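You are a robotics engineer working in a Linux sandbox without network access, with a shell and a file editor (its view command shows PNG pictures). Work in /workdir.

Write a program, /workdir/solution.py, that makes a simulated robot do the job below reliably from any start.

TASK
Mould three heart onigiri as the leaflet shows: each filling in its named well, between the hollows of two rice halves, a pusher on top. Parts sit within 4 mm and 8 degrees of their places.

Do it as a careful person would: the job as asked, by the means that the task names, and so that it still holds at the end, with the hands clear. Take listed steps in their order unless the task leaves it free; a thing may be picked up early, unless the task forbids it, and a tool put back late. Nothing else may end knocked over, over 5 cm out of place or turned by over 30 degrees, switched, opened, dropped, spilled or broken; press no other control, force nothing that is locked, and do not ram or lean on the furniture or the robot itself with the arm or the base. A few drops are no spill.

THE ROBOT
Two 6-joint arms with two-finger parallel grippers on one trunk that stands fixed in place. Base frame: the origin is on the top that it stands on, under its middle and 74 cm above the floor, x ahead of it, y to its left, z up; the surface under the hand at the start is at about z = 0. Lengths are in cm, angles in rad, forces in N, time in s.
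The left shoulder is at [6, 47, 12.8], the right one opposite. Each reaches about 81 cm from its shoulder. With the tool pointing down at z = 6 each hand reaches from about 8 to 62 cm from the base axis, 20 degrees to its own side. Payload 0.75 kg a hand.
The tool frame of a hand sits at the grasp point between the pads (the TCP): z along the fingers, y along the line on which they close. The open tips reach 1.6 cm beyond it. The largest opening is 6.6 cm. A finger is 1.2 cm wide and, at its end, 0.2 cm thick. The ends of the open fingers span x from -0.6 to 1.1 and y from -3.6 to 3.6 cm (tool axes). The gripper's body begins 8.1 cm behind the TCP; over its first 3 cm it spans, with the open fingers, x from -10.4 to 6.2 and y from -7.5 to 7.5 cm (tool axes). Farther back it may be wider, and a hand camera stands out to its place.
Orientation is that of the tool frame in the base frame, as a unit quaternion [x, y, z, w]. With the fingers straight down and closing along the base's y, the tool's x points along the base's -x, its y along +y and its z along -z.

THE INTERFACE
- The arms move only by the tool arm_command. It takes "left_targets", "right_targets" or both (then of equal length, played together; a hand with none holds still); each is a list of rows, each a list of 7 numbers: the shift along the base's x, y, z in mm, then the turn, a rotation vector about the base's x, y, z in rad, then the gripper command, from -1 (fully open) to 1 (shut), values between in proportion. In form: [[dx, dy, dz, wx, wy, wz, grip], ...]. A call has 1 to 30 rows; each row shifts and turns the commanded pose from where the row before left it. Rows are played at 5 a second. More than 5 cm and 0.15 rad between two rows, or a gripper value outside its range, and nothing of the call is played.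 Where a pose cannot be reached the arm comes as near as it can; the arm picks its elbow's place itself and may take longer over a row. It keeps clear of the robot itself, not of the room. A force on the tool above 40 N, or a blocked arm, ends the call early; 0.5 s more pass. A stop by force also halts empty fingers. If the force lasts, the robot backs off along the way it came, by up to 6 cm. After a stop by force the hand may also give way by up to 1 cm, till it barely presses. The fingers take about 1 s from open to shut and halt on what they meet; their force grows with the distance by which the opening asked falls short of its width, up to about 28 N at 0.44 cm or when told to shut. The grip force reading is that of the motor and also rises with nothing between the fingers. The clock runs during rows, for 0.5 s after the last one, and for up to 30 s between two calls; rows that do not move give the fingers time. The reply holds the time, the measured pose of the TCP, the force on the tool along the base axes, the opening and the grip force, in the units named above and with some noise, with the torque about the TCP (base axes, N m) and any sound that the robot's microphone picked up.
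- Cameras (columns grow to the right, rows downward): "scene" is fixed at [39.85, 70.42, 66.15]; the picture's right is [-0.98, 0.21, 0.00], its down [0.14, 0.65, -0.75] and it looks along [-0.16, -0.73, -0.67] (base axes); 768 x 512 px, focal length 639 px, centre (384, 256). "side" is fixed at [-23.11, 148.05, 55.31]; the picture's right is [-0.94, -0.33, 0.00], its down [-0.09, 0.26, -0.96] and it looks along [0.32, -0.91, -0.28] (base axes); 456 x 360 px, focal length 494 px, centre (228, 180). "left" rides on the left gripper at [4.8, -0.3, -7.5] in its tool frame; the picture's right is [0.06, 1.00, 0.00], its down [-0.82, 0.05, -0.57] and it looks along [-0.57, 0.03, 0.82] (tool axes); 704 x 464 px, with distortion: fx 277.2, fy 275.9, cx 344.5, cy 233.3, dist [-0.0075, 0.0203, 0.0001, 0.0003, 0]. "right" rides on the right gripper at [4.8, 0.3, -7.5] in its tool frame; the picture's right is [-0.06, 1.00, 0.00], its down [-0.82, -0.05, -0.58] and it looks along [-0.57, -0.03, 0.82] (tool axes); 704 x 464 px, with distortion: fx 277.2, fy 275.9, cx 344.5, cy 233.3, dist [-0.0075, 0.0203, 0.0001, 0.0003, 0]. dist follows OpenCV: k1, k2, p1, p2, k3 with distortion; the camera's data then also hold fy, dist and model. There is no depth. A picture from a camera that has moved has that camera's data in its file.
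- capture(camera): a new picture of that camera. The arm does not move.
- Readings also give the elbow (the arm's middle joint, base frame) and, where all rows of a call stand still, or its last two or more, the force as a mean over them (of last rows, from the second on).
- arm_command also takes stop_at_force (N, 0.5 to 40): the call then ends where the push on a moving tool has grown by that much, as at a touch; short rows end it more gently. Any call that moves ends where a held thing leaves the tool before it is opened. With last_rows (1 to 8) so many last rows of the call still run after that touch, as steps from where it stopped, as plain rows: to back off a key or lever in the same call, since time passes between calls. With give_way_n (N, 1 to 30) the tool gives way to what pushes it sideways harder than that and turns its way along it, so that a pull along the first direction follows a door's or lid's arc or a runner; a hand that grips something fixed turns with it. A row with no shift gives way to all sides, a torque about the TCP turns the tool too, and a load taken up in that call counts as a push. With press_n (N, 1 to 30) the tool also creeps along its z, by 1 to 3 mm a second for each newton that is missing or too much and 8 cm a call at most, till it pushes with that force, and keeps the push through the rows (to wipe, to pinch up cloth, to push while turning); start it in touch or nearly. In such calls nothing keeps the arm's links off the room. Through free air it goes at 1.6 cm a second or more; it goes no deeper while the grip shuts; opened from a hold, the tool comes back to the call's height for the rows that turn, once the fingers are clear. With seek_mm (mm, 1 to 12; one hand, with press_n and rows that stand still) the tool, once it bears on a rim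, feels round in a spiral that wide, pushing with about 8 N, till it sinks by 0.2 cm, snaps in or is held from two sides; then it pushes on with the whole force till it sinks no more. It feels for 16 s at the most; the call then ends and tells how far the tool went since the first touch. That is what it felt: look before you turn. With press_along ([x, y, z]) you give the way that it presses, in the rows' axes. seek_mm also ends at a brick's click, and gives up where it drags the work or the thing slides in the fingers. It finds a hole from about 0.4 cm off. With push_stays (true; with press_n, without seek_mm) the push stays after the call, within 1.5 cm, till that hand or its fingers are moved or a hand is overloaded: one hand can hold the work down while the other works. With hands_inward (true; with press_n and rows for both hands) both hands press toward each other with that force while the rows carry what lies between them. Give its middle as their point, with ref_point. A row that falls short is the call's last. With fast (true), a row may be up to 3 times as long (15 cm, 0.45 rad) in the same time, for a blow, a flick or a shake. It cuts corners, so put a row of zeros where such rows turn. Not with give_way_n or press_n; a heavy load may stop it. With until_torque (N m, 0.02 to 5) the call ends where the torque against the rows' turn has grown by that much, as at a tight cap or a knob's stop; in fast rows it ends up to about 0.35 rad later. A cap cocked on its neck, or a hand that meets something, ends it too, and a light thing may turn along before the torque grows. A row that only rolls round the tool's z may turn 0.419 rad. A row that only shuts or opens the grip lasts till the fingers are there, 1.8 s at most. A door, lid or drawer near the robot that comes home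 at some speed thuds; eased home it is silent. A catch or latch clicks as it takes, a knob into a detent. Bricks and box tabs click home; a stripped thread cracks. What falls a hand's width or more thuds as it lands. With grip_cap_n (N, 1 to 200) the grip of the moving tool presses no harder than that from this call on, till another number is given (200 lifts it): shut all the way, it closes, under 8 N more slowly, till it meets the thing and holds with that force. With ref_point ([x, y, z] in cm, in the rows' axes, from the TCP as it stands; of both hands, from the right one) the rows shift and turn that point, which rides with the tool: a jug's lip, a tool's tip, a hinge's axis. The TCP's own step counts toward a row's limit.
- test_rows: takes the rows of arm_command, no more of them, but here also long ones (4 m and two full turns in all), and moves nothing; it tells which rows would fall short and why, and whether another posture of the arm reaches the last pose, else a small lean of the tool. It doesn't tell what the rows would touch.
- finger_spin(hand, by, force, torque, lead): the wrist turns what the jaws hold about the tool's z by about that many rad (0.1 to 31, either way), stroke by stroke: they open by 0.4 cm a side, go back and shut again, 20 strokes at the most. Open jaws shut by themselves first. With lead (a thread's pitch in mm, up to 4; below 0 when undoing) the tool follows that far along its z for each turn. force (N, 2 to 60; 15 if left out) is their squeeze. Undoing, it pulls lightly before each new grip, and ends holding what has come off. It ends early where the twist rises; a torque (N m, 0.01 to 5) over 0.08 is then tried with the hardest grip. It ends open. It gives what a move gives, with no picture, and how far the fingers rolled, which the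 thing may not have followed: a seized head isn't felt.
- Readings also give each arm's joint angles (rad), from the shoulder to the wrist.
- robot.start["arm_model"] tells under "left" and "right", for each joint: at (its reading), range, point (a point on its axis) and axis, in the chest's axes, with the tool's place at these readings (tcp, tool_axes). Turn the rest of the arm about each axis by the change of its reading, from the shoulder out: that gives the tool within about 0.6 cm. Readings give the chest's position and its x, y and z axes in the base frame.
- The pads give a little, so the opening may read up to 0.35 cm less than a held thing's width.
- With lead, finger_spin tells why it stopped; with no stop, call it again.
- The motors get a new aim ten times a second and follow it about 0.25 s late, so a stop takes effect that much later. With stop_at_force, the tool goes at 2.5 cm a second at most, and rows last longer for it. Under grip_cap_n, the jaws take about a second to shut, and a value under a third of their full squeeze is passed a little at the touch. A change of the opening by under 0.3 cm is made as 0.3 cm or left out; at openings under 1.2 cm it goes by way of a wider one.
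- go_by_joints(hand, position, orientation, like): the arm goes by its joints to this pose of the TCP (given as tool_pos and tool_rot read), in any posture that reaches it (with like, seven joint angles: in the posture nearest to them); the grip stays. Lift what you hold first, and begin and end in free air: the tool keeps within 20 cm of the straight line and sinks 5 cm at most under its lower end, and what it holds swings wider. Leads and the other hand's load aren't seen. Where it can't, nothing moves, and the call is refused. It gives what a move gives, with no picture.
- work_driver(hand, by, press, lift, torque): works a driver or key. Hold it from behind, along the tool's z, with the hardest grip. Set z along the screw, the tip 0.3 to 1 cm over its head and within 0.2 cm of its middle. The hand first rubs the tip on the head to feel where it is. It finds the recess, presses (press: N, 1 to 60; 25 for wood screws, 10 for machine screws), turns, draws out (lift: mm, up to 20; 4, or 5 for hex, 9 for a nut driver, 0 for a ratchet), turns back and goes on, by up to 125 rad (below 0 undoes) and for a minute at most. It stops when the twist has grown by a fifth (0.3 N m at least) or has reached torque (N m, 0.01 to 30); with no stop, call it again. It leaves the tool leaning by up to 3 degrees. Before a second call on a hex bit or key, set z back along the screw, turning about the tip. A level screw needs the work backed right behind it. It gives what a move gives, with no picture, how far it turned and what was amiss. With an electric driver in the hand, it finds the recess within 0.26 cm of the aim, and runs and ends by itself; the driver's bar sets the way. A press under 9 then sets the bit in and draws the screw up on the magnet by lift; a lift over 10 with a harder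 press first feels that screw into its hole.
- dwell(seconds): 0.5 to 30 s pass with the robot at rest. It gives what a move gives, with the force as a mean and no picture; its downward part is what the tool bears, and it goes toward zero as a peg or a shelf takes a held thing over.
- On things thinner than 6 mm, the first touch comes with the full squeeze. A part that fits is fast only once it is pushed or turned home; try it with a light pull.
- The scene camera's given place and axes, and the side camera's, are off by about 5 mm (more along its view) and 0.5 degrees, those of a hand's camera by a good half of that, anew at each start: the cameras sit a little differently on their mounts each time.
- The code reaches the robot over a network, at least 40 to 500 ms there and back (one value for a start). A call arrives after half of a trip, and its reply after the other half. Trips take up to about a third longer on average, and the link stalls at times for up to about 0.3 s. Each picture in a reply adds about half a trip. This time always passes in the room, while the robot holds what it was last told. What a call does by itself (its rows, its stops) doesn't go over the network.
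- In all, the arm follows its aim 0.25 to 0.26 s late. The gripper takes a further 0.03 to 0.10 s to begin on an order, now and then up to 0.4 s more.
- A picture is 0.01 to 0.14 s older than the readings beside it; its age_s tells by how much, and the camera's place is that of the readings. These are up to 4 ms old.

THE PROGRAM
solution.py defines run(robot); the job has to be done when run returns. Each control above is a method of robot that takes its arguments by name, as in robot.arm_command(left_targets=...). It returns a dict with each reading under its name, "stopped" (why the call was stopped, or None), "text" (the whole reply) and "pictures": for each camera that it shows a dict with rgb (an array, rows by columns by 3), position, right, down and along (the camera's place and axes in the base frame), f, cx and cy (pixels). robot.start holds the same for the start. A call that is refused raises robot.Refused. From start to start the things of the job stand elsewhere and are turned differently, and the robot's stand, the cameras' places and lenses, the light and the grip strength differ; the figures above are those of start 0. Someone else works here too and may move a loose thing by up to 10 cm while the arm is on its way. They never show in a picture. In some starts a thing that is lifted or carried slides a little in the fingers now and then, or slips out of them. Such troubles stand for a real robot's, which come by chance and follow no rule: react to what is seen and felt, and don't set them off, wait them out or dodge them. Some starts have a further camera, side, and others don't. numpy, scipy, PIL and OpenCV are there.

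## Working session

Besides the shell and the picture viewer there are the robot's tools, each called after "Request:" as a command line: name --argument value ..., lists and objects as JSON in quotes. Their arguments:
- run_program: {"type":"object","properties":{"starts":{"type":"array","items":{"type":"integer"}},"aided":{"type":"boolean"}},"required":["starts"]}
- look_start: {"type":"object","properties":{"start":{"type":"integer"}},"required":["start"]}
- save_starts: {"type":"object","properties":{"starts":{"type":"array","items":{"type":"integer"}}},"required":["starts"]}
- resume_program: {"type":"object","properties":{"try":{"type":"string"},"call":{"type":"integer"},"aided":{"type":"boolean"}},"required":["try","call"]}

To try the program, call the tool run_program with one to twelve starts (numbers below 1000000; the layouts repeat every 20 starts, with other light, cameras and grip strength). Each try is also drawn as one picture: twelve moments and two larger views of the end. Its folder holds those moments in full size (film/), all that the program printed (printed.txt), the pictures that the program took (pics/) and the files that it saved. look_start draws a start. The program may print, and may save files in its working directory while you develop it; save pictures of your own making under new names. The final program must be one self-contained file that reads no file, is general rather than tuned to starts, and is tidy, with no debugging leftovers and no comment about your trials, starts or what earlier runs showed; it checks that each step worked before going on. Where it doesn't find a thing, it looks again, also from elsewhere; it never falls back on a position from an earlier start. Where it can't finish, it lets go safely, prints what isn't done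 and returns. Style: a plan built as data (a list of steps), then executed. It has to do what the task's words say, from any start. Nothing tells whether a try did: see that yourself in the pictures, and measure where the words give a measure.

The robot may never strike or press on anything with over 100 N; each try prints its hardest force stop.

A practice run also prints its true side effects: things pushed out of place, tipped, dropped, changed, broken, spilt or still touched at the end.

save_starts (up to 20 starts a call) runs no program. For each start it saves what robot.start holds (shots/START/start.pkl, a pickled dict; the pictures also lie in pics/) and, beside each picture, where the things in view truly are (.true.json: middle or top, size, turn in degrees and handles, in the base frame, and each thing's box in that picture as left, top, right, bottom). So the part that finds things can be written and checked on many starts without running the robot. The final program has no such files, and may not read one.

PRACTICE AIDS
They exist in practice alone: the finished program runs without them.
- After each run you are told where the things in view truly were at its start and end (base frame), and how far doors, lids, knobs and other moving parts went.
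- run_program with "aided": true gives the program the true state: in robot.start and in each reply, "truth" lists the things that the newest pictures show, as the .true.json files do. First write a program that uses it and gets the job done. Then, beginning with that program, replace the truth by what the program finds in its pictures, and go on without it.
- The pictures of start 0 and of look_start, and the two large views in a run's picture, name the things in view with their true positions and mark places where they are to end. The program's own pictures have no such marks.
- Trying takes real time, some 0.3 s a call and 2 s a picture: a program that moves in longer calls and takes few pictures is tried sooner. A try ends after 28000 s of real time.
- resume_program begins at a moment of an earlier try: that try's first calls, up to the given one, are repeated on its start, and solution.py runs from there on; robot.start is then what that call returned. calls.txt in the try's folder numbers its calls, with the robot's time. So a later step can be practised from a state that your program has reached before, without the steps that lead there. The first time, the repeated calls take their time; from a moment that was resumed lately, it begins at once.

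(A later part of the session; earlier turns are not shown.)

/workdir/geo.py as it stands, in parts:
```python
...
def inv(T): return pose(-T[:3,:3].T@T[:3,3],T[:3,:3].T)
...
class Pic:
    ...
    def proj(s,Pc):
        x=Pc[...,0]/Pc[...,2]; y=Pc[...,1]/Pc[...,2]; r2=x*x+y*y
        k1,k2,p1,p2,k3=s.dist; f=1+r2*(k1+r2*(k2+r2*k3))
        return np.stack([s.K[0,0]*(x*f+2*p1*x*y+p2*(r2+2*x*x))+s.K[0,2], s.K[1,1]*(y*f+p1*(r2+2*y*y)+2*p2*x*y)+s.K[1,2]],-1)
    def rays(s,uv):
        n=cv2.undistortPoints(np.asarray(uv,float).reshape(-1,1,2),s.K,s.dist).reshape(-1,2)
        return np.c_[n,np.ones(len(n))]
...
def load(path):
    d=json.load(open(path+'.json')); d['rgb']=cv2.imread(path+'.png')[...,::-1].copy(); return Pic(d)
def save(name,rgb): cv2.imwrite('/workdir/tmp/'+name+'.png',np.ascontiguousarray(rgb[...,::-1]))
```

```bash
cd /workdir; cat > arm0.py <<'EOF'
import numpy as np, pickle, time
from scipy.spatial.transform import Rotation as Rot
J=[0,1,3,4,5,6]
DOWN = np.array([[-1,0,0],[0,1,0],[0,0,-1.]])
def Rz(a): return Rot.from_euler('z',a,degrees=True).as_matrix()
def Ry(a): return Rot.from_euler('y',a,degrees=True).as_matrix()
def pose(p=(0,0,0),R=None):
    T=np.eye(4); T[:3,3]=p
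    if R is not None: T[:3,:3]=R
    return T
def tf(T,P): return np.asarray(P)@T[:3,:3].T+T[:3,3]
def diff(A,B): return np.r_[A[:3,3]-B[:3,3],Rot.from_matrix(A[:3,:3]@B[:3,:3].T).as_rotvec()]
LOG=[]
class Arm:
    def __init__(s, robot, side):
        s.robot=robot; s.side=side; s.last=robot.start; m=robot.start['arm_model'][side]; chest=np.array(robot.start['chest position'])
        s.at=np.array(m['at'])[J]; s.pt=np.array(m['point'])[J]+chest; s.ax=np.array(m['axis'])[J]; s.ax/=np.linalg.norm(s.ax,axis=1)[:,None]
        u,_,v=np.linalg.svd(np.array(m['tool_axes']).T); s.T0=pose(np.array(m['tcp'])+chest,u@v)
        s.qc=s.at.copy(); s.g=-1
    def fk(s,q):
        T=np.eye(4); A=[];P=[]
        for a,p,d in zip(s.ax,s.pt,q-s.at):
            A.append(T[:3,:3]@a);P.append(tf(T,p))
            R=Rot.from_rotvec(a*d).as_matrix(); T=T@pose(p-R@p,R)
        T=T@s.T0; A=np.array(A);P=np.array(P)
        return T,np.vstack([np.cross(A,T[:3,3]-P).T,A.T])
    def ik(s,T,q):
        q=q.copy()
        for i in range(100):
            F,Jm=s.fk(q); d=np.linalg.solve(Jm,diff(T,F)); q+=d*min(1,0.1/max(1e-9,abs(d).max()))
        return q
    def read(s,r):
        q=np.array(r[s.side+'_joint angles'])[J]; F,Jm=s.fk(q)
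        T=pose(r[s.side+'_tool_pos'],Rot.from_quat(r[s.side+'_tool_rot']).as_matrix())
        w=1/np.array([.01]*3+[.0007]*3)
        return q+np.linalg.lstsq(np.vstack([Jm*w[:,None],np.eye(6)/.0003]),np.r_[diff(T,F)*w,np.zeros(6)],rcond=None)[0]
    def play(s,qs,tag,**kw):
        rows=[]; F=s.fk(s.qc)[0]
        for q in qs:
            G=s.fk(q)[0]; d=diff(G,F); F=G; rows.append([float(x) for x in np.r_[d[:3]*10,d[3:],s.g]])
        s.qc=np.array(qs[-1]); t=time.time()
        for i in range(0,len(rows),30):
            r=s.robot.arm_command(**{s.side+'_targets':rows[i:i+30]},**kw)
            if r['stopped']: print('stopped',r['stopped'])
        s.rec(tag,r,time.time()-t)
    def rec(s,tag,r,dt=0):
        s.q=s.read(r); s.last=r
        LOG.append(dict(tag=tag,side=s.side,qc=s.qc.copy(),q=s.q,r=r,dt=dt))
    def goq(s,q,tag='go',n=None,**kw):
        if n is None:
            n=1
            while True:
                F=[s.fk(x)[0] for x in np.linspace(s.qc,q,n+1)]
                D=np.array([diff(a,b) for a,b in zip(F,F[1:])])
                if np.linalg.norm(D[:,:3],axis=1).max()<3.5 and np.linalg.norm(D[:,3:],axis=1).max()<0.14: break
                n+=1
        s.play(np.linspace(s.qc,q,n+1)[1:],tag,**kw)
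    def look(s):
        r=s.robot.capture(camera=s.side)
        LOG[-1]['pic']=r['pictures'][s.side]; LOG[-1]['truth']=r.get('truth')
EOF
cat arm0.py > solution.py; cat >> solution.py <<'EOF'
def run(robot):
    t0=time.time()
    L=Arm(robot,'left'); R=Arm(robot,'right')
    L.rec('start',dict(robot.start))
    R.goq(R.ik(pose([25,-35,20],DOWN),R.qc))
    T=pose([33,-2,15],Rz(90)@Ry(25)@DOWN)
    q=L.ik(pose([31,8,20],DOWN),L.qc); L.goq(q)
    q=L.ik(T,np.r_[q[:5],2.6]); print(q)
    L.goq(q); L.look()
    L.rec('dwell',robot.dwell(seconds=1));L.rec('dwell',robot.dwell(seconds=3))
    d=np.array([2,4,-4,3,4,3])*1e-3
    for sg,n in ((1,12),(-1,20),(1,16)):
        for i in range(n):
            L.goq(L.qc+sg*d,'step')
        L.look()
        L.rec('dwell',robot.dwell(seconds=2))
    rng=np.random.default_rng(0)
    for k in range(12):
        L.goq(q+(-1)**k*d*rng.uniform(8,16),'jump',n=1+(k//4)*2)
        if k%4<2:L.look()
    for k in range(3):
        qq=q+rng.uniform(-1,1,6)*0.01
        L.play([qq+(1-i/12)*(-1)**i*d*10 for i in range(13)],'dither')
    pickle.dump(LOG,open('log.pkl','wb'))
    print(time.time()-t0)
EOF
python3 - <<'EOF'
import pickle,solution as S,numpy as np
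class Rb: start=pickle.load(open('shots/0/start.pkl','rb'))
L=S.Arm(Rb,'left')
q=L.ik(S.pose([31,8,20],S.DOWN),L.qc);print(q)
for yaw in (90,150,-150):
  print(L.ik(S.pose([33,-2,15],S.Rz(yaw)@S.Ry(25)@S.DOWN),np.r_[q[:5],2.6]),(S.Rz(yaw)@S.Ry(25)@S.DOWN)[:,2])
EOF
```

```text
[1.00049910e+00 3.68336454e-01 1.15798414e+00 7.15930138e-04
 1.61569169e+00 9.99791920e-01]
[0.98334132 0.47227848 1.22223142 0.26769687 1.0911135  2.47211646] [-9.38401050e-17 -4.22618262e-01 -9.06307787e-01]
[ 1.15659517  0.47979535  1.20980059 -0.28366148  1.10818788  3.85695396] [ 0.36599815 -0.21130913 -0.90630779]
[ 1.2164462   0.92999083  0.40040545 -0.45036012  1.85979828  4.76121272] [ 0.36599815  0.21130913 -0.90630779]
```

Request:
run_program --starts '[0,3,2]' --aided true

```text
start 0: the program ran to its end; ended at 87 s after 81 calls; force stops 0; side effects: none; picture: runs/004_start0/film.png
truly, at the start (base frame, cm): triple heart mould middle [28.9, -2.5, 2.6], turned -70.0 degrees; rice heart half middle [25.5, 20.7, 1.2], turned -90.0 degrees; rice heart half middle [26.2, 30.3, 1.2], turned 81.0 degrees; plum filling middle [35.4, -22.7, 1.2], turned -90.0 degrees; heart pusher middle [27.1, -32.5, 2.2], turned -96.0 degrees; rice heart half middle [33.8, 20.1, 1.2], turned -99.0 degrees; rice heart half middle [34.5, 29.6, 1.2], turned 88.0 degrees; salmon filling middle [42.4, -22.7, 1.2], turned -90.0 degrees; heart pusher middle [35.4, -32.5, 2.2], turned -87.0 degrees; rice heart half middle [42.1, 19.5, 1.2], turned -92.0 degrees; rice heart half middle [42.8, 29.0, 1.2], turned 90.0 degrees; kelp filling middle [28.4, -22.7, 1.2], turned -90.0 degrees; heart pusher middle [43.7, -32.5, 2.2], turned -83.0 degrees; teal filling tray middle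 [35.4, -28.5, 0.7], turned -90.0 degrees; black rice tray middle [34.2, 24.9, 0.7], turned -94.0 degrees; onigiri leaflet middle [60.6, -1.5, 13.3], turned -91.0 degrees
truly, at the end (base frame, cm): triple heart mould middle [28.9, -2.5, 2.6], turned -70.0 degrees; rice heart half middle [25.5, 20.7, 1.2], turned -90.0 degrees; rice heart half middle [26.2, 30.3, 1.2], turned 81.0 degrees; heart pusher middle [27.1, -32.5, 2.2], turned -96.0 degrees; rice heart half middle [33.8, 20.1, 1.2], turned -99.0 degrees; rice heart half middle [34.5, 29.6, 1.2], turned 88.0 degrees; salmon filling middle [42.4, -22.7, 1.2], turned -90.0 degrees; heart pusher middle [35.4, -32.5, 2.2], turned -87.0 degrees; rice heart half middle [42.1, 19.5, 1.2], turned -92.0 degrees; rice heart half middle [42.8, 29.0, 1.2], turned 90.0 degrees; kelp filling middle [28.4, -22.7, 1.2], turned -90.0 degrees; heart pusher middle [43.7, -32.5, 2.2], turned -83.0 degrees; teal filling tray middle [35.4, -28.5, 0.7], turned -90.0 degrees; onigiri leaflet middle [60.6, -1.5, 13.3], turned -91.0 degrees; black rice tray middle [34.2, 24.9, 0.7], turned -94.0 degrees
[0.98334132 0.47227848 1.22223142 0.26769687 1.0911135  2.47211646]
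151.37456393241882

start 3: the program ran to its end; ended at 82 s after 81 calls; force stops 0; side effects: none; picture: runs/004_start3/film.png
truly, at the start (base frame, cm): triple heart mould middle [31.9, -1.7, 2.6], turned -88.0 degrees; rice heart half middle [24.7, 20.0, 1.2], turned -90.0 degrees; rice heart half middle [25.4, 29.6, 1.2], turned 81.0 degrees; plum filling middle [35.4, -22.7, 1.2], turned -90.0 degrees; heart pusher middle [27.1, -32.5, 2.2], turned -96.0 degrees; rice heart half middle [33.0, 19.4, 1.2], turned -99.0 degrees; rice heart half middle [33.6, 29.0, 1.2], turned 88.0 degrees; salmon filling middle [42.4, -22.7, 1.2], turned -90.0 degrees; heart pusher middle [34.7, -30.3, 2.2], turned 138.0 degrees; rice heart half middle [41.3, 18.9, 1.2], turned -92.0 degrees; rice heart half middle [41.9, 28.5, 1.2], turned 90.0 degrees; kelp filling middle [28.4, -22.7, 1.2], turned -90.0 degrees; heart pusher middle [43.7, -32.5, 2.2], turned -83.0 degrees; black rice tray middle [33.4, 24.2, 0.7], turned -94.0 degrees; teal filling tray middle [35.4, -28.5, 0.7], turned -90.0 degrees; onigiri leaflet middle [60.2, -1.4, 13.3], turned -90.0 degrees
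truly, at the end (base frame, cm): triple heart mould middle [31.9, -1.7, 2.6], turned -88.0 degrees; rice heart half middle [24.7, 20.0, 1.2], turned -90.0 degrees; rice heart half middle [25.4, 29.6, 1.2], turned 81.0 degrees; plum filling middle [35.4, -22.7, 1.2], turned -90.0 degrees; heart pusher middle [27.1, -32.5, 2.2], turned -96.0 degrees; rice heart half middle [33.0, 19.4, 1.2], turned -99.0 degrees; rice heart half middle [33.6, 29.0, 1.2], turned 88.0 degrees; salmon filling middle [42.4, -22.7, 1.2], turned -90.0 degrees; heart pusher middle [34.7, -30.3, 2.2], turned 138.0 degrees; rice heart half middle [41.3, 18.9, 1.2], turned -92.0 degrees; rice heart half middle [41.9, 28.5, 1.2], turned 90.0 degrees; kelp filling middle [28.4, -22.7, 1.2], turned -90.0 degrees; heart pusher middle [43.7, -32.5, 2.2], turned -83.0 degrees; teal filling tray middle [35.4, -28.5, 0.7], turned -90.0 degrees; onigiri leaflet middle [60.2, -1.4, 13.3], turned -90.0 degrees; black rice tray middle [33.4, 24.2, 0.7], turned -94.0 degrees
[0.98318385 0.47228073 1.22296086 0.26788509 1.09042648 2.47154648]
143.8515796661377

start 2: the program ran to its end; ended at 100 s after 81 calls; force stops 0; side effects: none; picture: runs/004_start2/film.png
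truly, at the start (base frame, cm): triple heart mould middle [33.7, -2.8, 2.6], turned -80.0 degrees; rice heart half middle [25.7, 19.3, 1.2], turned -90.0 degrees; rice heart half middle [26.3, 28.9, 1.2], turned 81.0 degrees; plum filling middle [34.8, -24.2, 1.2], turned -97.0 degrees; heart pusher middle [25.3, -32.8, 2.2], turned -103.0 degrees; rice heart half middle [34.0, 18.8, 1.2], turned -99.0 degrees; rice heart half middle [34.6, 28.4, 1.2], turned 88.0 degrees; salmon filling middle [41.7, -25.0, 1.2], turned -97.0 degrees; heart pusher middle [33.5, -33.9, 2.2], turned -94.0 degrees; rice heart half middle [42.3, 18.3, 1.2], turned -92.0 degrees; rice heart half middle [42.9, 27.9, 1.2], turned 90.0 degrees; kelp filling middle [27.9, -23.3, 1.2], turned -97.0 degrees; heart pusher middle [41.8, -34.9, 2.2], turned -90.0 degrees; teal filling tray middle [34.1, -29.9, 0.7], turned -97.0 degrees; black rice tray middle [34.4, 23.6, 0.7], turned -94.0 degrees; onigiri leaflet middle [60.9, 0.5, 13.3], turned -92.0 degrees
truly, at the end (base frame, cm): triple heart mould middle [33.7, -2.8, 2.6], turned -80.0 degrees; rice heart half middle [25.7, 19.3, 1.2], turned -90.0 degrees; rice heart half middle [26.3, 28.9, 1.2], turned 81.0 degrees; plum filling middle [34.8, -24.2, 1.2], turned -97.0 degrees; heart pusher middle [25.3, -32.8, 2.2], turned -103.0 degrees; rice heart half middle [34.0, 18.8, 1.2], turned -99.0 degrees; rice heart half middle [34.6, 28.4, 1.2], turned 88.0 degrees; salmon filling middle [41.7, -25.0, 1.2], turned -97.0 degrees; heart pusher middle [33.5, -33.9, 2.2], turned -94.0 degrees; rice heart half middle [42.3, 18.3, 1.2], turned -92.0 degrees; rice heart half middle [42.9, 27.9, 1.2], turned 90.0 degrees; kelp filling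 middle [27.9, -23.3, 1.2], turned -97.0 degrees; heart pusher middle [41.8, -34.9, 2.2], turned -90.0 degrees; teal filling tray middle [34.1, -29.9, 0.7], turned -97.0 degrees; onigiri leaflet middle [60.9, 0.5, 13.3], turned -92.0 degrees; black rice tray middle [34.4, 23.6, 0.7], turned -94.0 degrees
[0.98340146 0.47182154 1.22259599 0.26756061 1.09110918 2.47217231]
170.94386625289917
```

```bash
cd /workdir; python3 - <<'EOF'
import pickle,numpy as np
np.set_printoptions(precision=1,suppress=True,linewidth=200)
Ls=[[e for e in pickle.load(open(f'runs/004_start{s}/log.pkl','rb')) if e['side']=='left'] for s in (0,3,2)]
q0=[L[2]['qc'] for L in Ls]
for i in range(len(Ls[0])):
    print(Ls[0][i]['tag'][:4],'%5.0f'%((Ls[0][i]['qc']-q0[0])[1]*1000),*[' '.join('%4.0f'%x for x in (L[i]['q']-L[i]['qc'])*1000)+' |' for L in Ls])
EOF
```

```text
star  -119   -0    0   -0    0   -0    1 |   -0    1   -1    0   -1    0 |    1   -0    0   -1    0    0 |
go  -104    5  -14    6   -1    1    2 |   -4   24   -8   -1    6   -1 |   -2  -17    1   -1    5   -3 |
go     0    9  -12   -0  -29   17   15 |   13    5  -34  -39   40   26 |   10   -6  -16  -32   36   20 |
dwel     0    9   -9   -0  -29   17   19 |   12    6  -33  -39   36   27 |   10   -3  -17  -32   35   24 |
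dwel     0    8   -8   -0  -29   17   19 |   12    7  -30  -39   36   29 |    9   -1  -17  -32   33   24 |
step     4    6   -9    3  -31   15   24 |   10    2  -25  -42   29   28 |    8   -5  -13  -36   27   24 |
step     8    7  -11    6  -35   13   27 |   10   -0  -21  -44   27   28 |    7   -4   -9  -36   23   21 |
step    12    7  -10    4  -38   18   29 |    8   -1  -17  -36   25   26 |    7   -7   -5  -36   19   20 |
step    16    7  -10    5  -34   15   28 |    9   -3  -13  -39   24   26 |    8   -5   -6  -38   20   29 |
step    20    7  -12    8  -37   11   25 |    7   -0  -14  -40   29   26 |    8   -7   -4  -39   20   28 |
step    24    6  -11   10  -33    9   23 |    8   -4  -11  -40   26   25 |    7   -4   -7  -37   26   27 |
step    28    7   -7    2  -35   17   27 |    6   -3  -10  -34   25   23 |    7   -4   -8  -39   28   27 |
step    32    7   -9    4  -32   13   24 |    6   -7   -6  -37   20   21 |    7   -4   -6  -32   24   26 |
step    36    8  -13    8  -35   11   23 |    7   -4  -11  -40   29   25 |    6   -7   -3  -33   20   23 |
step    40    7  -10    6  -38   14   23 |    6   -3   -9  -36   28   23 |    6   -6   -1  -35   19   22 |
step    44    5  -10    7  -32   13   20 |    7   -5   -6  -37   26   24 |    6   -6   -3  -37   20   22 |
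step    48    5   -9    2  -35   20   23 |    5   -5   -7  -32   29   21 |    5   -5   -1  -29   18   21 |
dwel    48    6   -7   -1  -35   22   23 |    6   -3  -11  -32   30   21 |    5   -4   -4  -29   18   21 |
step    44    8   -3   -3  -29   20   26 |    9    1  -15  -36   34   35 |    7    1  -10  -28   24   24 |
step    40   10    1   -4  -26   21   25 |   10    5  -18  -34   29   34 |    9    5  -14  -25   28   27 |
step    36   10    5   -5  -25   18   23 |   11    9  -21  -31   32   35 |    9    9  -17  -24   28   25 |
step    32    9    9   -8  -23   22   24 |   12   13  -25  -35   35   36 |   10   13  -21  -34   32   28 |
step    28    9   13   -9  -24   22   24 |   13   17  -25  -34   34   35 |   10   17  -24  -30   36   29 |
step    24   11   17  -13  -26   26   27 |   10   21  -28  -31   37   32 |   11   21  -21  -31   33   29 |
step    20   13   20  -14  -32   28   30 |   13   25  -27  -35   35   33 |   11   25  -20  -31   29   28 |
step    16   13   24  -11  -32   24   29 |   12   28  -29  -32   38   33 |   10   28  -20  -29   29   28 |
step    12   10   27  -11  -29   24   25 |    9   32  -24  -29   34   27 |   12   32  -18  -31   29   31 |
step     8    8   31  -10  -26   23   23 |   11   36  -23  -30   31   29 |   11   35  -21  -32   32   30 |
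step     4    9   35  -10  -25   22   23 |   11   39  -25  -30   34   29 |   11   39  -24  -30   34   30 |
step     0    8   34  -11  -26   23   26 |   12   39  -27  -34   36   33 |   13   42  -27  -32   38   33 |
step    -4   10   31   -8  -27   20   25 |   11   40  -26  -33   35   30 |   14   40  -21  -36   32   32 |
step    -8    8   34  -11  -25   24   26 |    9   44  -30  -30   41   31 |   12   44  -25  -32   36   32 |
step   -12    8   35  -13  -23   26   26 |   11   39  -27  -29   33   28 |   10   39  -20  -29   31   26 |
step   -16    8   36  -12  -22   25   24 |   10   41  -31  -27   37   29 |   12   43  -24  -33   35   29 |
step   -20   10   38  -15  -30   29   27 |   11   41  -29  -33   37   32 |    9   40  -20  -29   30   25 |
step   -24   11   35  -14  -30   27   28 |   13   37  -27  -39   33   33 |   11   41  -24  -32   34   28 |
step   -28   10   35  -14  -28   28   27 |   14   41  -31  -36   38   36 |   12   39  -20  -33   30   29 |
step   -32   10   36  -15  -27   28   29 |   14   43  -35  -35   42   37 |   11   40  -22  -30   34   29 |
dwel   -32   10   34  -14  -27   28   29 |   13   41  -33  -35   41   37 |   10   38  -21  -30   34   29 |
step   -28    8   29   -9  -31   23   26 |   11   36  -26  -38   36   34 |    8   33  -16  -33   29   26 |
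step   -24    6   25   -4  -30   18   23 |    9   32  -21  -37   29   30 |    8   28  -11  -36   25   24 |
step   -20    5   20    0  -33   15   20 |    8   28  -18  -40   33   30 |    6   24   -9  -30   27   21 |
step   -16    7   16   -3  -36   23   24 |    9   24  -14  -43   29   29 |    5   20   -5  -34   23   20 |
step   -12    6   12   -0  -32   19   22 |    7   20  -10  -37   26   28 |    8   16   -6  -37   22   24 |
step    -8    4    8   -2  -33   20   21 |    7   15   -7  -40   23   26 |    6   12   -8  -32   27   21 |
step    -4    5    4    1  -35   16   20 |    7   11  -13  -40   28   27 |    5    8   -5  -34   23   18 |
step     0    4    0    5  -31   12   17 |   10    7  -10  -43   25   28 |    8    4  -10  -38   28   33 |
step     4    4   -4    4  -32   15   17 |    8    3   -8  -34   23   25 |    8    0   -7  -41   26   31 |
step     8    5   -6   -2  -29   20   18 |    6   -0   -9  -33   24   24 |    7   -4   -4  -33   22   30 |
step    12    5   -9    1  -31   16   18 |    8   -4   -8  -36   23   27 |    7   -5   -5  -33   24   29 |
step    16    6   -5   -7  -34   24   22 |    7   -5  -10  -36   27   26 |    8   -7   -4  -36   22   29 |
step    20    7   -7   -3  -32   20   21 |    9    0  -14  -39   31   30 |    8   -6   -2  -37   20   30 |
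step    24    7  -10   -1  -33   16   20 |    7   -1  -12  -38   29   27 |    8   -6   -4  -38   21   29 |
step    28    7   -7   -0  -36   17   20 |    8   -3  -11  -36   25   26 |    8   -6   -5  -40   22   29 |
step    32    5   -9    3  -31   15   17 |    7   -5   -8  -37   22   24 |    8   -5   -4  -41   22   29 |
dwel    32    6   -8    1  -31   15   17 |    8   -4   -9  -35   23   25 |    9   -3   -8  -41   22   29 |
jump    52    5   -7    1  -33   18   17 |    6   -5   -4  -36   20   23 |    7   -8    3  -35   16   24 |
jump   -41   12   36  -15  -26   28   33 |   16   38  -29  -34   37   41 |   11   41  -22  -29   34   31 |
jump    33    8   -8    0  -38   16   25 |    9   -4   -6  -43   19   27 |    5   -8   -0  -38   22   23 |
jump   -33   13   40  -23  -32   28   34 |   12   40  -27  -29   33   33 |    7   40  -20  -25   34   27 |
jump    58    5   -5   -5  -35   18   22 |    7   -3  -11  -40   28   28 |    5   -6   -2  -32   20   20 |
jump   -61    9   39  -26  -30   35   31 |   11   39  -33  -32   43   31 |   10   43  -26  -27   37   30 |
jump    51    5  -12    4  -35   19   23 |    4   -9    3  -35   15   22 |    5   -5   -7  -35   22   25 |
jump   -55   12   31   -9  -34   23   30 |   12   32  -20  -34   31   33 |   13   40  -25  -31   36   35 |
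jump    49    6   -6   -2  -36   20   29 |    8   -5   -8  -43   26   33 |    8   -5   -6  -37   23   25 |
jump   -62   10   34  -15  -29   29   31 |   11   36  -28  -36   37   34 |   11   40  -22  -29   32   30 |
jump    58    5   -5   -3  -36   20   24 |    7    0  -18  -41   32   31 |    7   -5   -6  -39   24   25 |
jump   -32   15   33  -12  -33   25   34 |   12   36  -26  -33   35   34 |   10   43  -28  -25   39   29 |
dith    -9    8   10  -11  -36   26   23 |    8   17  -22  -36   33   28 |    9   19  -11  -32   31   25 |
dith    -2    8   11   -3  -31   22   26 |    9   18  -11  -36   25   28 |    9   16  -13  -31   27   23 |
dith    -2    9   12   -9  -33   20   28 |    8   19  -23  -35   33   30 |    9   16  -11  -31   27   26 |
```

```bash
cd /workdir; python3 - <<'EOF'
from geo import *
L=pickle.load(open('runs/002_start0/log.pkl','rb'))
ims=[]
for n in ['004_left','044_left']:
    p=load('runs/002_start0/pics/'+n)
    im=(255*(p.rgb/255.)**0.6).astype(np.uint8)
    im=cv2.resize(im[150:464,0:400],None,fx=3.5,fy=3.5,interpolation=cv2.INTER_CUBIC)[:800]
    for x in range(0,400,20): cv2.line(im,(int((x+.5)*3.5),0),(int((x+.5)*3.5),12),(0,0,255),1); cv2.putText(im,str(x),(int(x*3.5),24),0,0.4,(0,0,255))
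    for y in range(160,464,20): cv2.line(im,(1385,int((y-150+.5)*3.5)),(1400,int((y-150+.5)*3.5)),(0,0,255),1); cv2.putText(im,str(y),(1355,int((y-150)*3.5)),0,0.4,(0,0,255))
    ims.append(im)
save('a',np.vstack(ims))
d=pickle.load(open('shots/0/start.pkl','rb'))
for s in range(6):
  d=pickle.load(open(f'shots/{s}/start.pkl','rb'))
  for side in ('left','right'):
    T=pose(d[side+'_tool_pos'],Rot.from_quat(d[side+'_tool_rot']).as_matrix()); p=Pic(d['pictures'][side]); C=inv(T)@p.T
    print(s,side,C[:3,3].round(2),Rot.from_matrix(C[:3,:3]).as_euler('xyz',degrees=True).round(2),p.K[[0,1,0,1],[0,1,2,2]],p.dist,p.rgb.shape,d[side+'_grip_width'])
EOF
```

```text
0 left [ 4.8  -0.3  -7.47] [-35.18   0.11  86.58] [277.2 275.9 344.5 233.3] [-0.0075  0.0203  0.0001  0.0003  0.    ] (464, 704, 3) 6.6
0 right [ 4.76  0.31 -7.51] [-3.511e+01  1.000e-02  9.339e+01] [277.2 275.9 344.5 233.3] [-0.0075  0.0203  0.0001  0.0003  0.    ] (464, 704, 3) 6.6
1 left [ 4.67 -0.33 -7.46] [-35.18   0.14  86.65] [277.2 275.9 344.5 233.3] [-0.0075  0.0203  0.0001  0.0003  0.    ] (464, 704, 3) 6.59
1 right [ 4.8   0.26 -7.5 ] [-35.21   0.1   93.47] [277.2 275.9 344.5 233.3] [-0.0075  0.0203  0.0001  0.0003  0.    ] (464, 704, 3) 6.59
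2 left [ 4.78 -0.33 -7.46] [-35.07  -0.11  86.57] [277.2 275.9 344.5 233.3] [-0.0075  0.0203  0.0001  0.0003  0.    ] (464, 704, 3) 6.61
2 right [ 4.72  0.29 -7.54] [-3.510e+01 -3.000e-02  9.341e+01] [277.2 275.9 344.5 233.3] [-0.0075  0.0203  0.0001  0.0003  0.    ] (464, 704, 3) 6.61
3 left [ 4.77 -0.35 -7.46] [-3.519e+01  7.000e-02  8.661e+01] [277.2 275.9 344.5 233.3] [-0.0075  0.0203  0.0001  0.0003  0.    ] (464, 704, 3) 6.59
3 right [ 4.77  0.32 -7.52] [-3.510e+01  4.000e-02  9.347e+01] [277.2 275.9 344.5 233.3] [-0.0075  0.0203  0.0001  0.0003  0.    ] (464, 704, 3) 6.59
4 left [ 4.77 -0.22 -7.46] [-3.516e+01  5.000e-02  8.660e+01] [277.2 275.9 344.5 233.3] [-0.0075  0.0203  0.0001  0.0003  0.    ] (464, 704, 3) 6.59
4 right [ 4.71  0.27 -7.52] [-3.508e+01  9.000e-02  9.339e+01] [277.2 275.9 344.5 233.3] [-0.0075  0.0203  0.0001  0.0003  0.    ] (464, 704, 3) 6.59
5 left [ 4.66 -0.28 -7.51] [-3.487e+01  5.000e-02  8.671e+01] [277.2 275.9 344.5 233.3] [-0.0075  0.0203  0.0001  0.0003  0.    ] (464, 704, 3) 6.6
5 right [ 4.79  0.3  -7.54] [-3.499e+01  2.000e-02  9.353e+01] [277.2 275.9 344.5 233.3] [-0.0075  0.0203  0.0001  0.0003  0.    ] (464, 704, 3) 6.6
```

View /workdir/tmp/a.png

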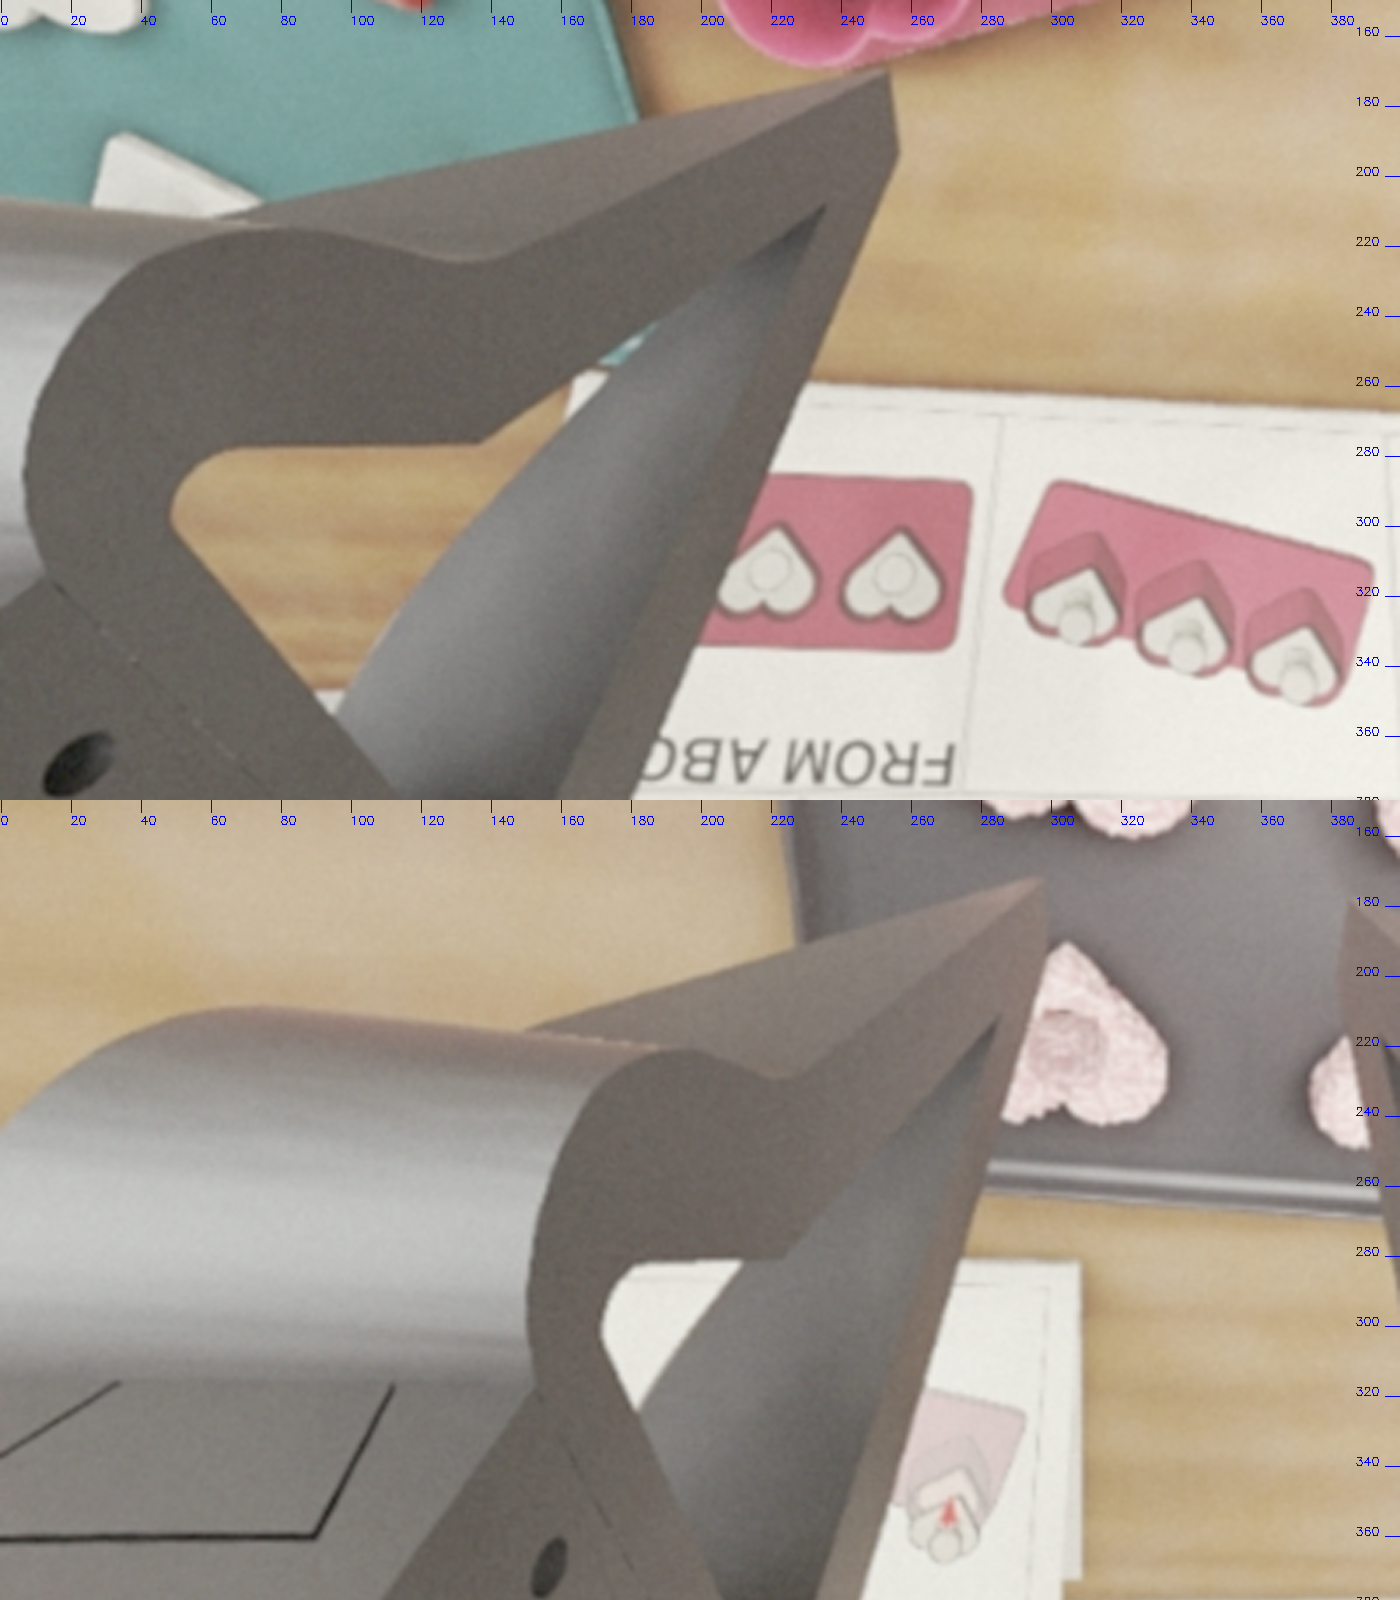

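```bash
cd /workdir; python3 - <<'EOF'
from geo import *
np.set_printoptions(precision=2,suppress=True,linewidth=200)
import re
print(open('runs/002_start0/calls.txt').read()[-900:-300].replace('\n','; '))
p=load('runs/002_start0/pics/004_left')
C=pose([4.77,-0.31,-7.5],Rot.from_euler('xyz',[-35.1,0,86.6],degrees=True).as_matrix())
def tri(a,b,d):
    ra=C[:3,:3]@p.rays([a])[0]; rb=C[:3,:3]@p.rays([b])[0]
    t=np.linalg.lstsq(np.c_[ra,-rb],[0,-d,0],rcond=None)[0]
    return C[:3,3]+ra*t[0]
for n,a,b in [('tip a',(253,170),(297.5,172)),('tip b',(256.5,193.5),(298.5,196)),('hole apex',(235.5,208),(285,210.5)),('hole corner',(137,276),(224,280.5)),('screw',(22,368),(156.5,368)),('seam',(15,316),(154,319)),('dip',(135,225),(222,229)),('hole far',(48.5,297),(171.5,301))]:
    print(n,tri(a,b,1.65))
ims=[]
for n in ['004_left','041_left','044_left','048_left','051_left']:
    q=load('runs/002_start0/pics/'+n); im=(255*(q.rgb/255.)**0.6).astype(np.uint8)
    ims.append(cv2.resize(im[160:220,225:465],None,fx=5,fy=5,interpolation=cv2.INTER_CUBIC))
save('a',np.vstack([ims[0],ims[2],ims[4]]))
EOF
```

```text
capture; 13 13.4 s arm_command; 14 13.5 s capture; 15 17.0 s arm_command; 16 17.1 s capture; 17 22.2 s arm_command; 18 22.4 s capture; 19 25.9 s arm_command; 20 26.0 s capture; 21 27.9 s arm_command; 22 28.0 s capture; 23 30.0 s arm_command; 24 30.1 s capture; 25 32.0 s arm_command; 26 32.1 s capture; 27 34.0 s arm_command; 28 34.2 s capture; 29 36.1 s arm_command; 30 36.2 s capture; 31 38.1 s arm_command; 32 39.5 s arm_command; 33 40.8 s arm_command; 34 40.9 s capture; 35 42.4 s arm_command; 36 43.6 s arm_command; 37 43.8 s capture; 38 45.3 s arm_command; 39 46.6 s arm_command; 40 46.7 s capture; 41 48.2 s arm_command; 42
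tip a [ 0.59 -3.47  2.29]
tip b [-0.41 -3.48  2.34]
hole apex [-0.08 -3.68  0.58]
hole corner [ 0.79 -4.08 -3.6 ]
screw [ 0.93 -4.3  -5.46]
seam [ 1.61 -4.28 -5.16]
dip [ 1.59 -4.17 -3.02]
hole far [ 1.53 -4.27 -4.78]
```

View /workdir/tmp/a.png

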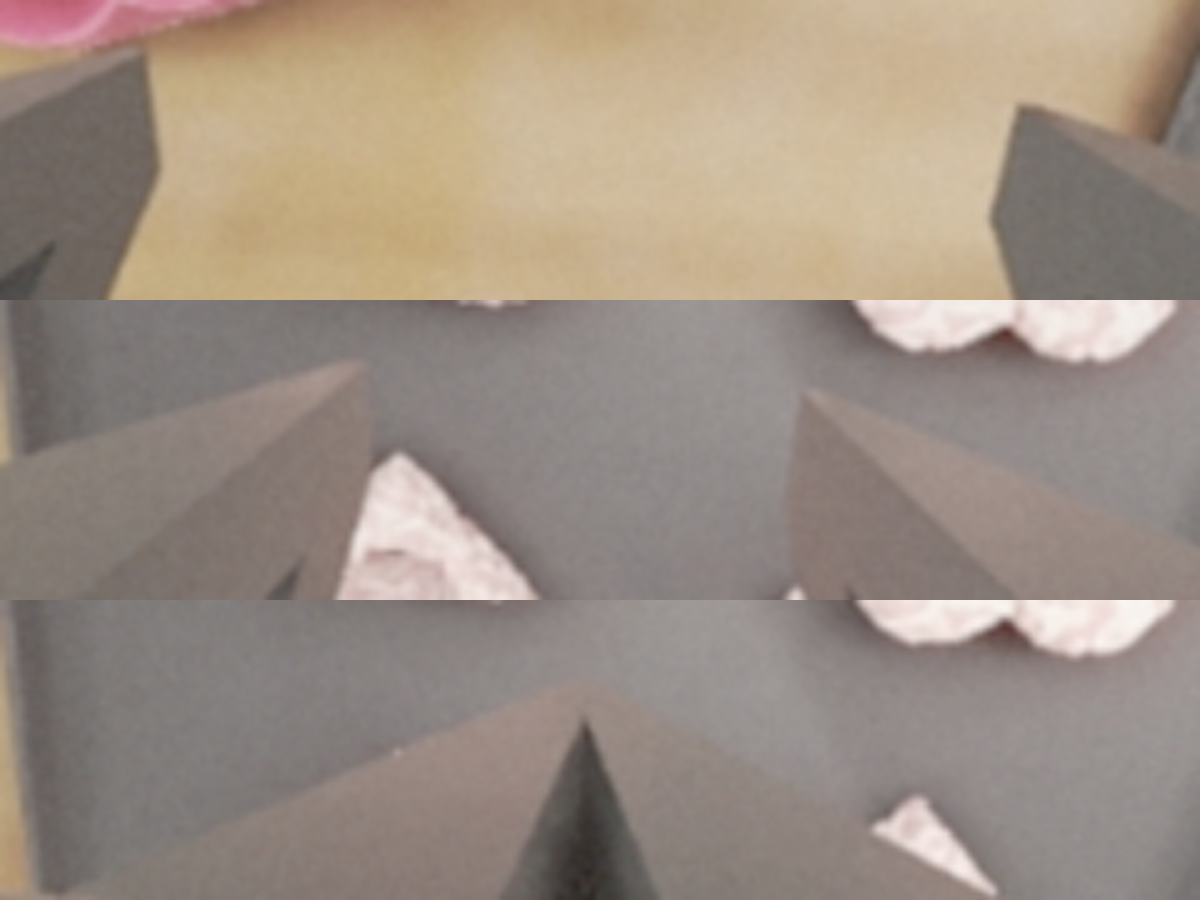

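```bash
cd /workdir; cat > fing.py <<'EOF'
from geo import *
from scipy.ndimage import map_coordinates as mc
np.set_printoptions(precision=2,suppress=True,linewidth=200)
def mount(side):
    s=1 if side=='left' else -1
    return pose([4.77,-0.31*s,-7.5],Rot.from_euler('xyz',[-35.1,0,90-3.4*s],degrees=True).as_matrix())
def line(G,a,b,reach):
    t=np.linspace(0.12,0.88,24)[:,None]; P=a+(b-a)*t; d=(b-a)/np.linalg.norm(b-a); n=np.array([-d[1],d[0]])
    o=np.arange(-reach,reach+.01,0.25); Q=P[:,None]+o[None,:,None]*n
    V=np.stack([mc(G[...,c],[Q[...,1],Q[...,0]],order=1) for c in range(3)],-1)
    g=np.linalg.norm(V[:,4:]-V[:,:-4],axis=-1); k=g.argmax(1); X=P+o[2:-2][k][:,None]*n
    l=cv2.fitLine(X.astype(np.float32),cv2.DIST_HUBER,0.3,0.01,0.01).ravel()
    nn=np.array([-l[1],l[0]]); return np.r_[nn,-nn@l[2:]]
def corners(p,side,w=6.6):
    G=cv2.GaussianBlur(p.rgb.astype(np.float32),(0,0),0.7); Ci=inv(mount(side)); out=[]
    E=np.hypot(cv2.Sobel(G,-1,1,0),cv2.Sobel(G,-1,0,1)).sum(2); E=np.minimum(E,150)
    for sg in (-1,1):
        M=np.array([[1.9,w/2+1.0,-1.1],[0.55,w/2+.1,1.7],[0.55,w/2,1.7],[-0.45,w/2,1.7],[-0.9,w/2+.45,-2]])*[1,sg,1]
        uv=p.proj(tf(Ci,M))
        if sg==-1: ref=np.array([[140,195.],[249,170],[253,170],[256.5,193.5],[220,278]])
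        else: ref=np.array([[540,219.],[432,181],[428.5,180.5],[423,203],[449,291]])
        c=np.array([344.5,233.3])
        if side=='right': ref=(ref-c)@Rot.from_euler('z',-6.8,degrees=True).as_matrix()[:2,:2].T+c
        pts=np.vstack([np.linspace(ref[i],ref[i+1],25) for i in (0,2,3)])
        best=max(((mc(E,(pts+[dx,dy]).T[::-1],order=1).sum(),dx,dy) for dx in range(-26,27) for dy in range(-26,27)))
        ref=ref+best[1:]
        ls=[line(G,ref[i],ref[i+1],4) for i in (0,2,3)]
        X=[np.cross(ls[0],ls[1]),np.cross(ls[1],ls[2])]; X=[x[:2]/x[2] for x in X]
        far=[q-l[:2]*(l[:2]@q+l[2]) for q,l in ((ref[0],ls[0]),(ref[4],ls[2]))]
        out+=[far[0],X[0],X[1],far[1]]
    return np.array(out)
if __name__=='__main__':
    A=[]
    for s in range(20):
        for side in ('left','right'):
            p=load(f'shots/{s}/pics/000_{side}'); c=corners(p,side); C=mount(side)
            r=p.rays(c)@C[:3,:3].T; o=[]
            for i in (1,2):
                t=np.linalg.lstsq(np.c_[r[i],-r[i+4]],[0,-6.6,0],rcond=None)[0]
                o+=list(C[:3,3]+(r[i]*t[0]+r[i+4]*t[1])/2)
            A.append(o); print(s,side,np.array(o))
    A=np.array(A); print(np.median(A,0),A.mean(0),A.std(0),np.median(A[::2],0),np.median(A[1::2],0))
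EOF
python3 fing.py
```

```text
0 left [ 0.61 -0.17  2.35 -0.45 -0.17  2.35]
0 right [ 0.64  0.16  1.84 -0.4   0.15  1.82]
1 left [ 0.89 -0.13  1.86 -0.14 -0.04  2.09]
1 right [ 1.03  0.19  1.49 -0.02  0.18  1.49]
2 left [ 1.1  -0.08  1.58  0.01 -0.07  1.6 ]
2 right [ 0.79 -0.22  1.75 -0.26 -0.25  1.75]
3 left [1.12 0.07 1.46 0.06 0.07 1.49]
3 right [ 0.99 -0.11  2.12 -0.04 -0.1   2.08]
4 left [ 0.66 -0.25  3.18 -0.23 -0.16  2.94]
4 right [ 0.62 -0.01  1.74 -0.46  0.01  1.77]
5 left [ 0.96 -0.32  1.54 -0.01 -0.02  0.27]
5 right [ 1.03  0.15  1.46 -0.01  0.15  1.49]
6 left [ 0.58 -0.14  2.07 -0.49 -0.13  2.11]
6 right [ 0.53  0.07  1.82 -0.54  0.08  1.86]
7 left [ 1.25 -0.09  1.57  0.21 -0.1   1.54]
7 right [1.41 0.18 1.66 0.4  0.21 1.62]
8 left [ 1.1  -0.12  1.55  0.03 -0.12  1.57]
8 right [ 0.79 -0.27  1.84 -0.28 -0.26  1.83]
9 left [ 0.69 -0.26  1.2  -0.36 -0.25  1.22]
9 right [ 1.02 -0.09  1.78 -0.05 -0.11  1.85]
10 left [ 0.74  0.32  1.67 -0.3   0.32  1.7 ]
10 right [ 0.98 -0.08  1.9  -0.08 -0.1   1.94]
11 left [ 0.93 -0.13  1.77 -0.1  -0.15  1.81]
11 right [ 0.38  0.05  1.86 -0.66  0.04  1.84]
12 left [ 0.83  0.08  1.61 -0.24  0.06  1.73]
12 right [ 0.98 -0.1   2.14 -0.09 -0.1   2.17]
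13 left [ 0.47 -0.13  2.24 -0.59 -0.11  2.21]
13 right [ 0.58 -0.41  2.29 -0.45 -0.42  2.31]
14 left [ 0.78 -0.05  1.85 -0.26 -0.08  1.99]
14 right [ 1.01  0.21  1.63 -0.01  0.2   1.63]
15 left [ 0.54 -0.37  2.13 -0.42 -0.3   2.  ]
15 right [ 0.95 -0.07  1.95 -0.09 -0.09  1.98]
16 left [ 0.86 -0.15  1.93 -0.18 -0.15  1.95]
16 right [ 0.69  0.17  2.19 -0.37  0.16  2.23]
17 left [ 0.81  0.21  1.8  -0.23  0.24  1.76]
17 right [1.12 0.   1.68 0.09 0.02 1.67]
18 left [ 0.73  0.2   1.69 -0.35  0.22  1.66]
18 right [ 0.75  0.1   2.01 -0.29  0.09  2.02]
19 left [ 0.61  0.12  1.69 -0.44  0.12  1.73]
19 right [ 0.83 -0.01  1.49 -0.24 -0.01  1.44]
[ 0.82 -0.07  1.79 -0.23 -0.06  1.82] [ 0.83 -0.04  1.84 -0.21 -0.02  1.81] [0.22 0.17 0.33 0.23 0.16 0.39] [ 0.8  -0.12  1.73 -0.23 -0.09  1.74] [ 0.89 -0.    1.83 -0.16  0.01  1.84]
```

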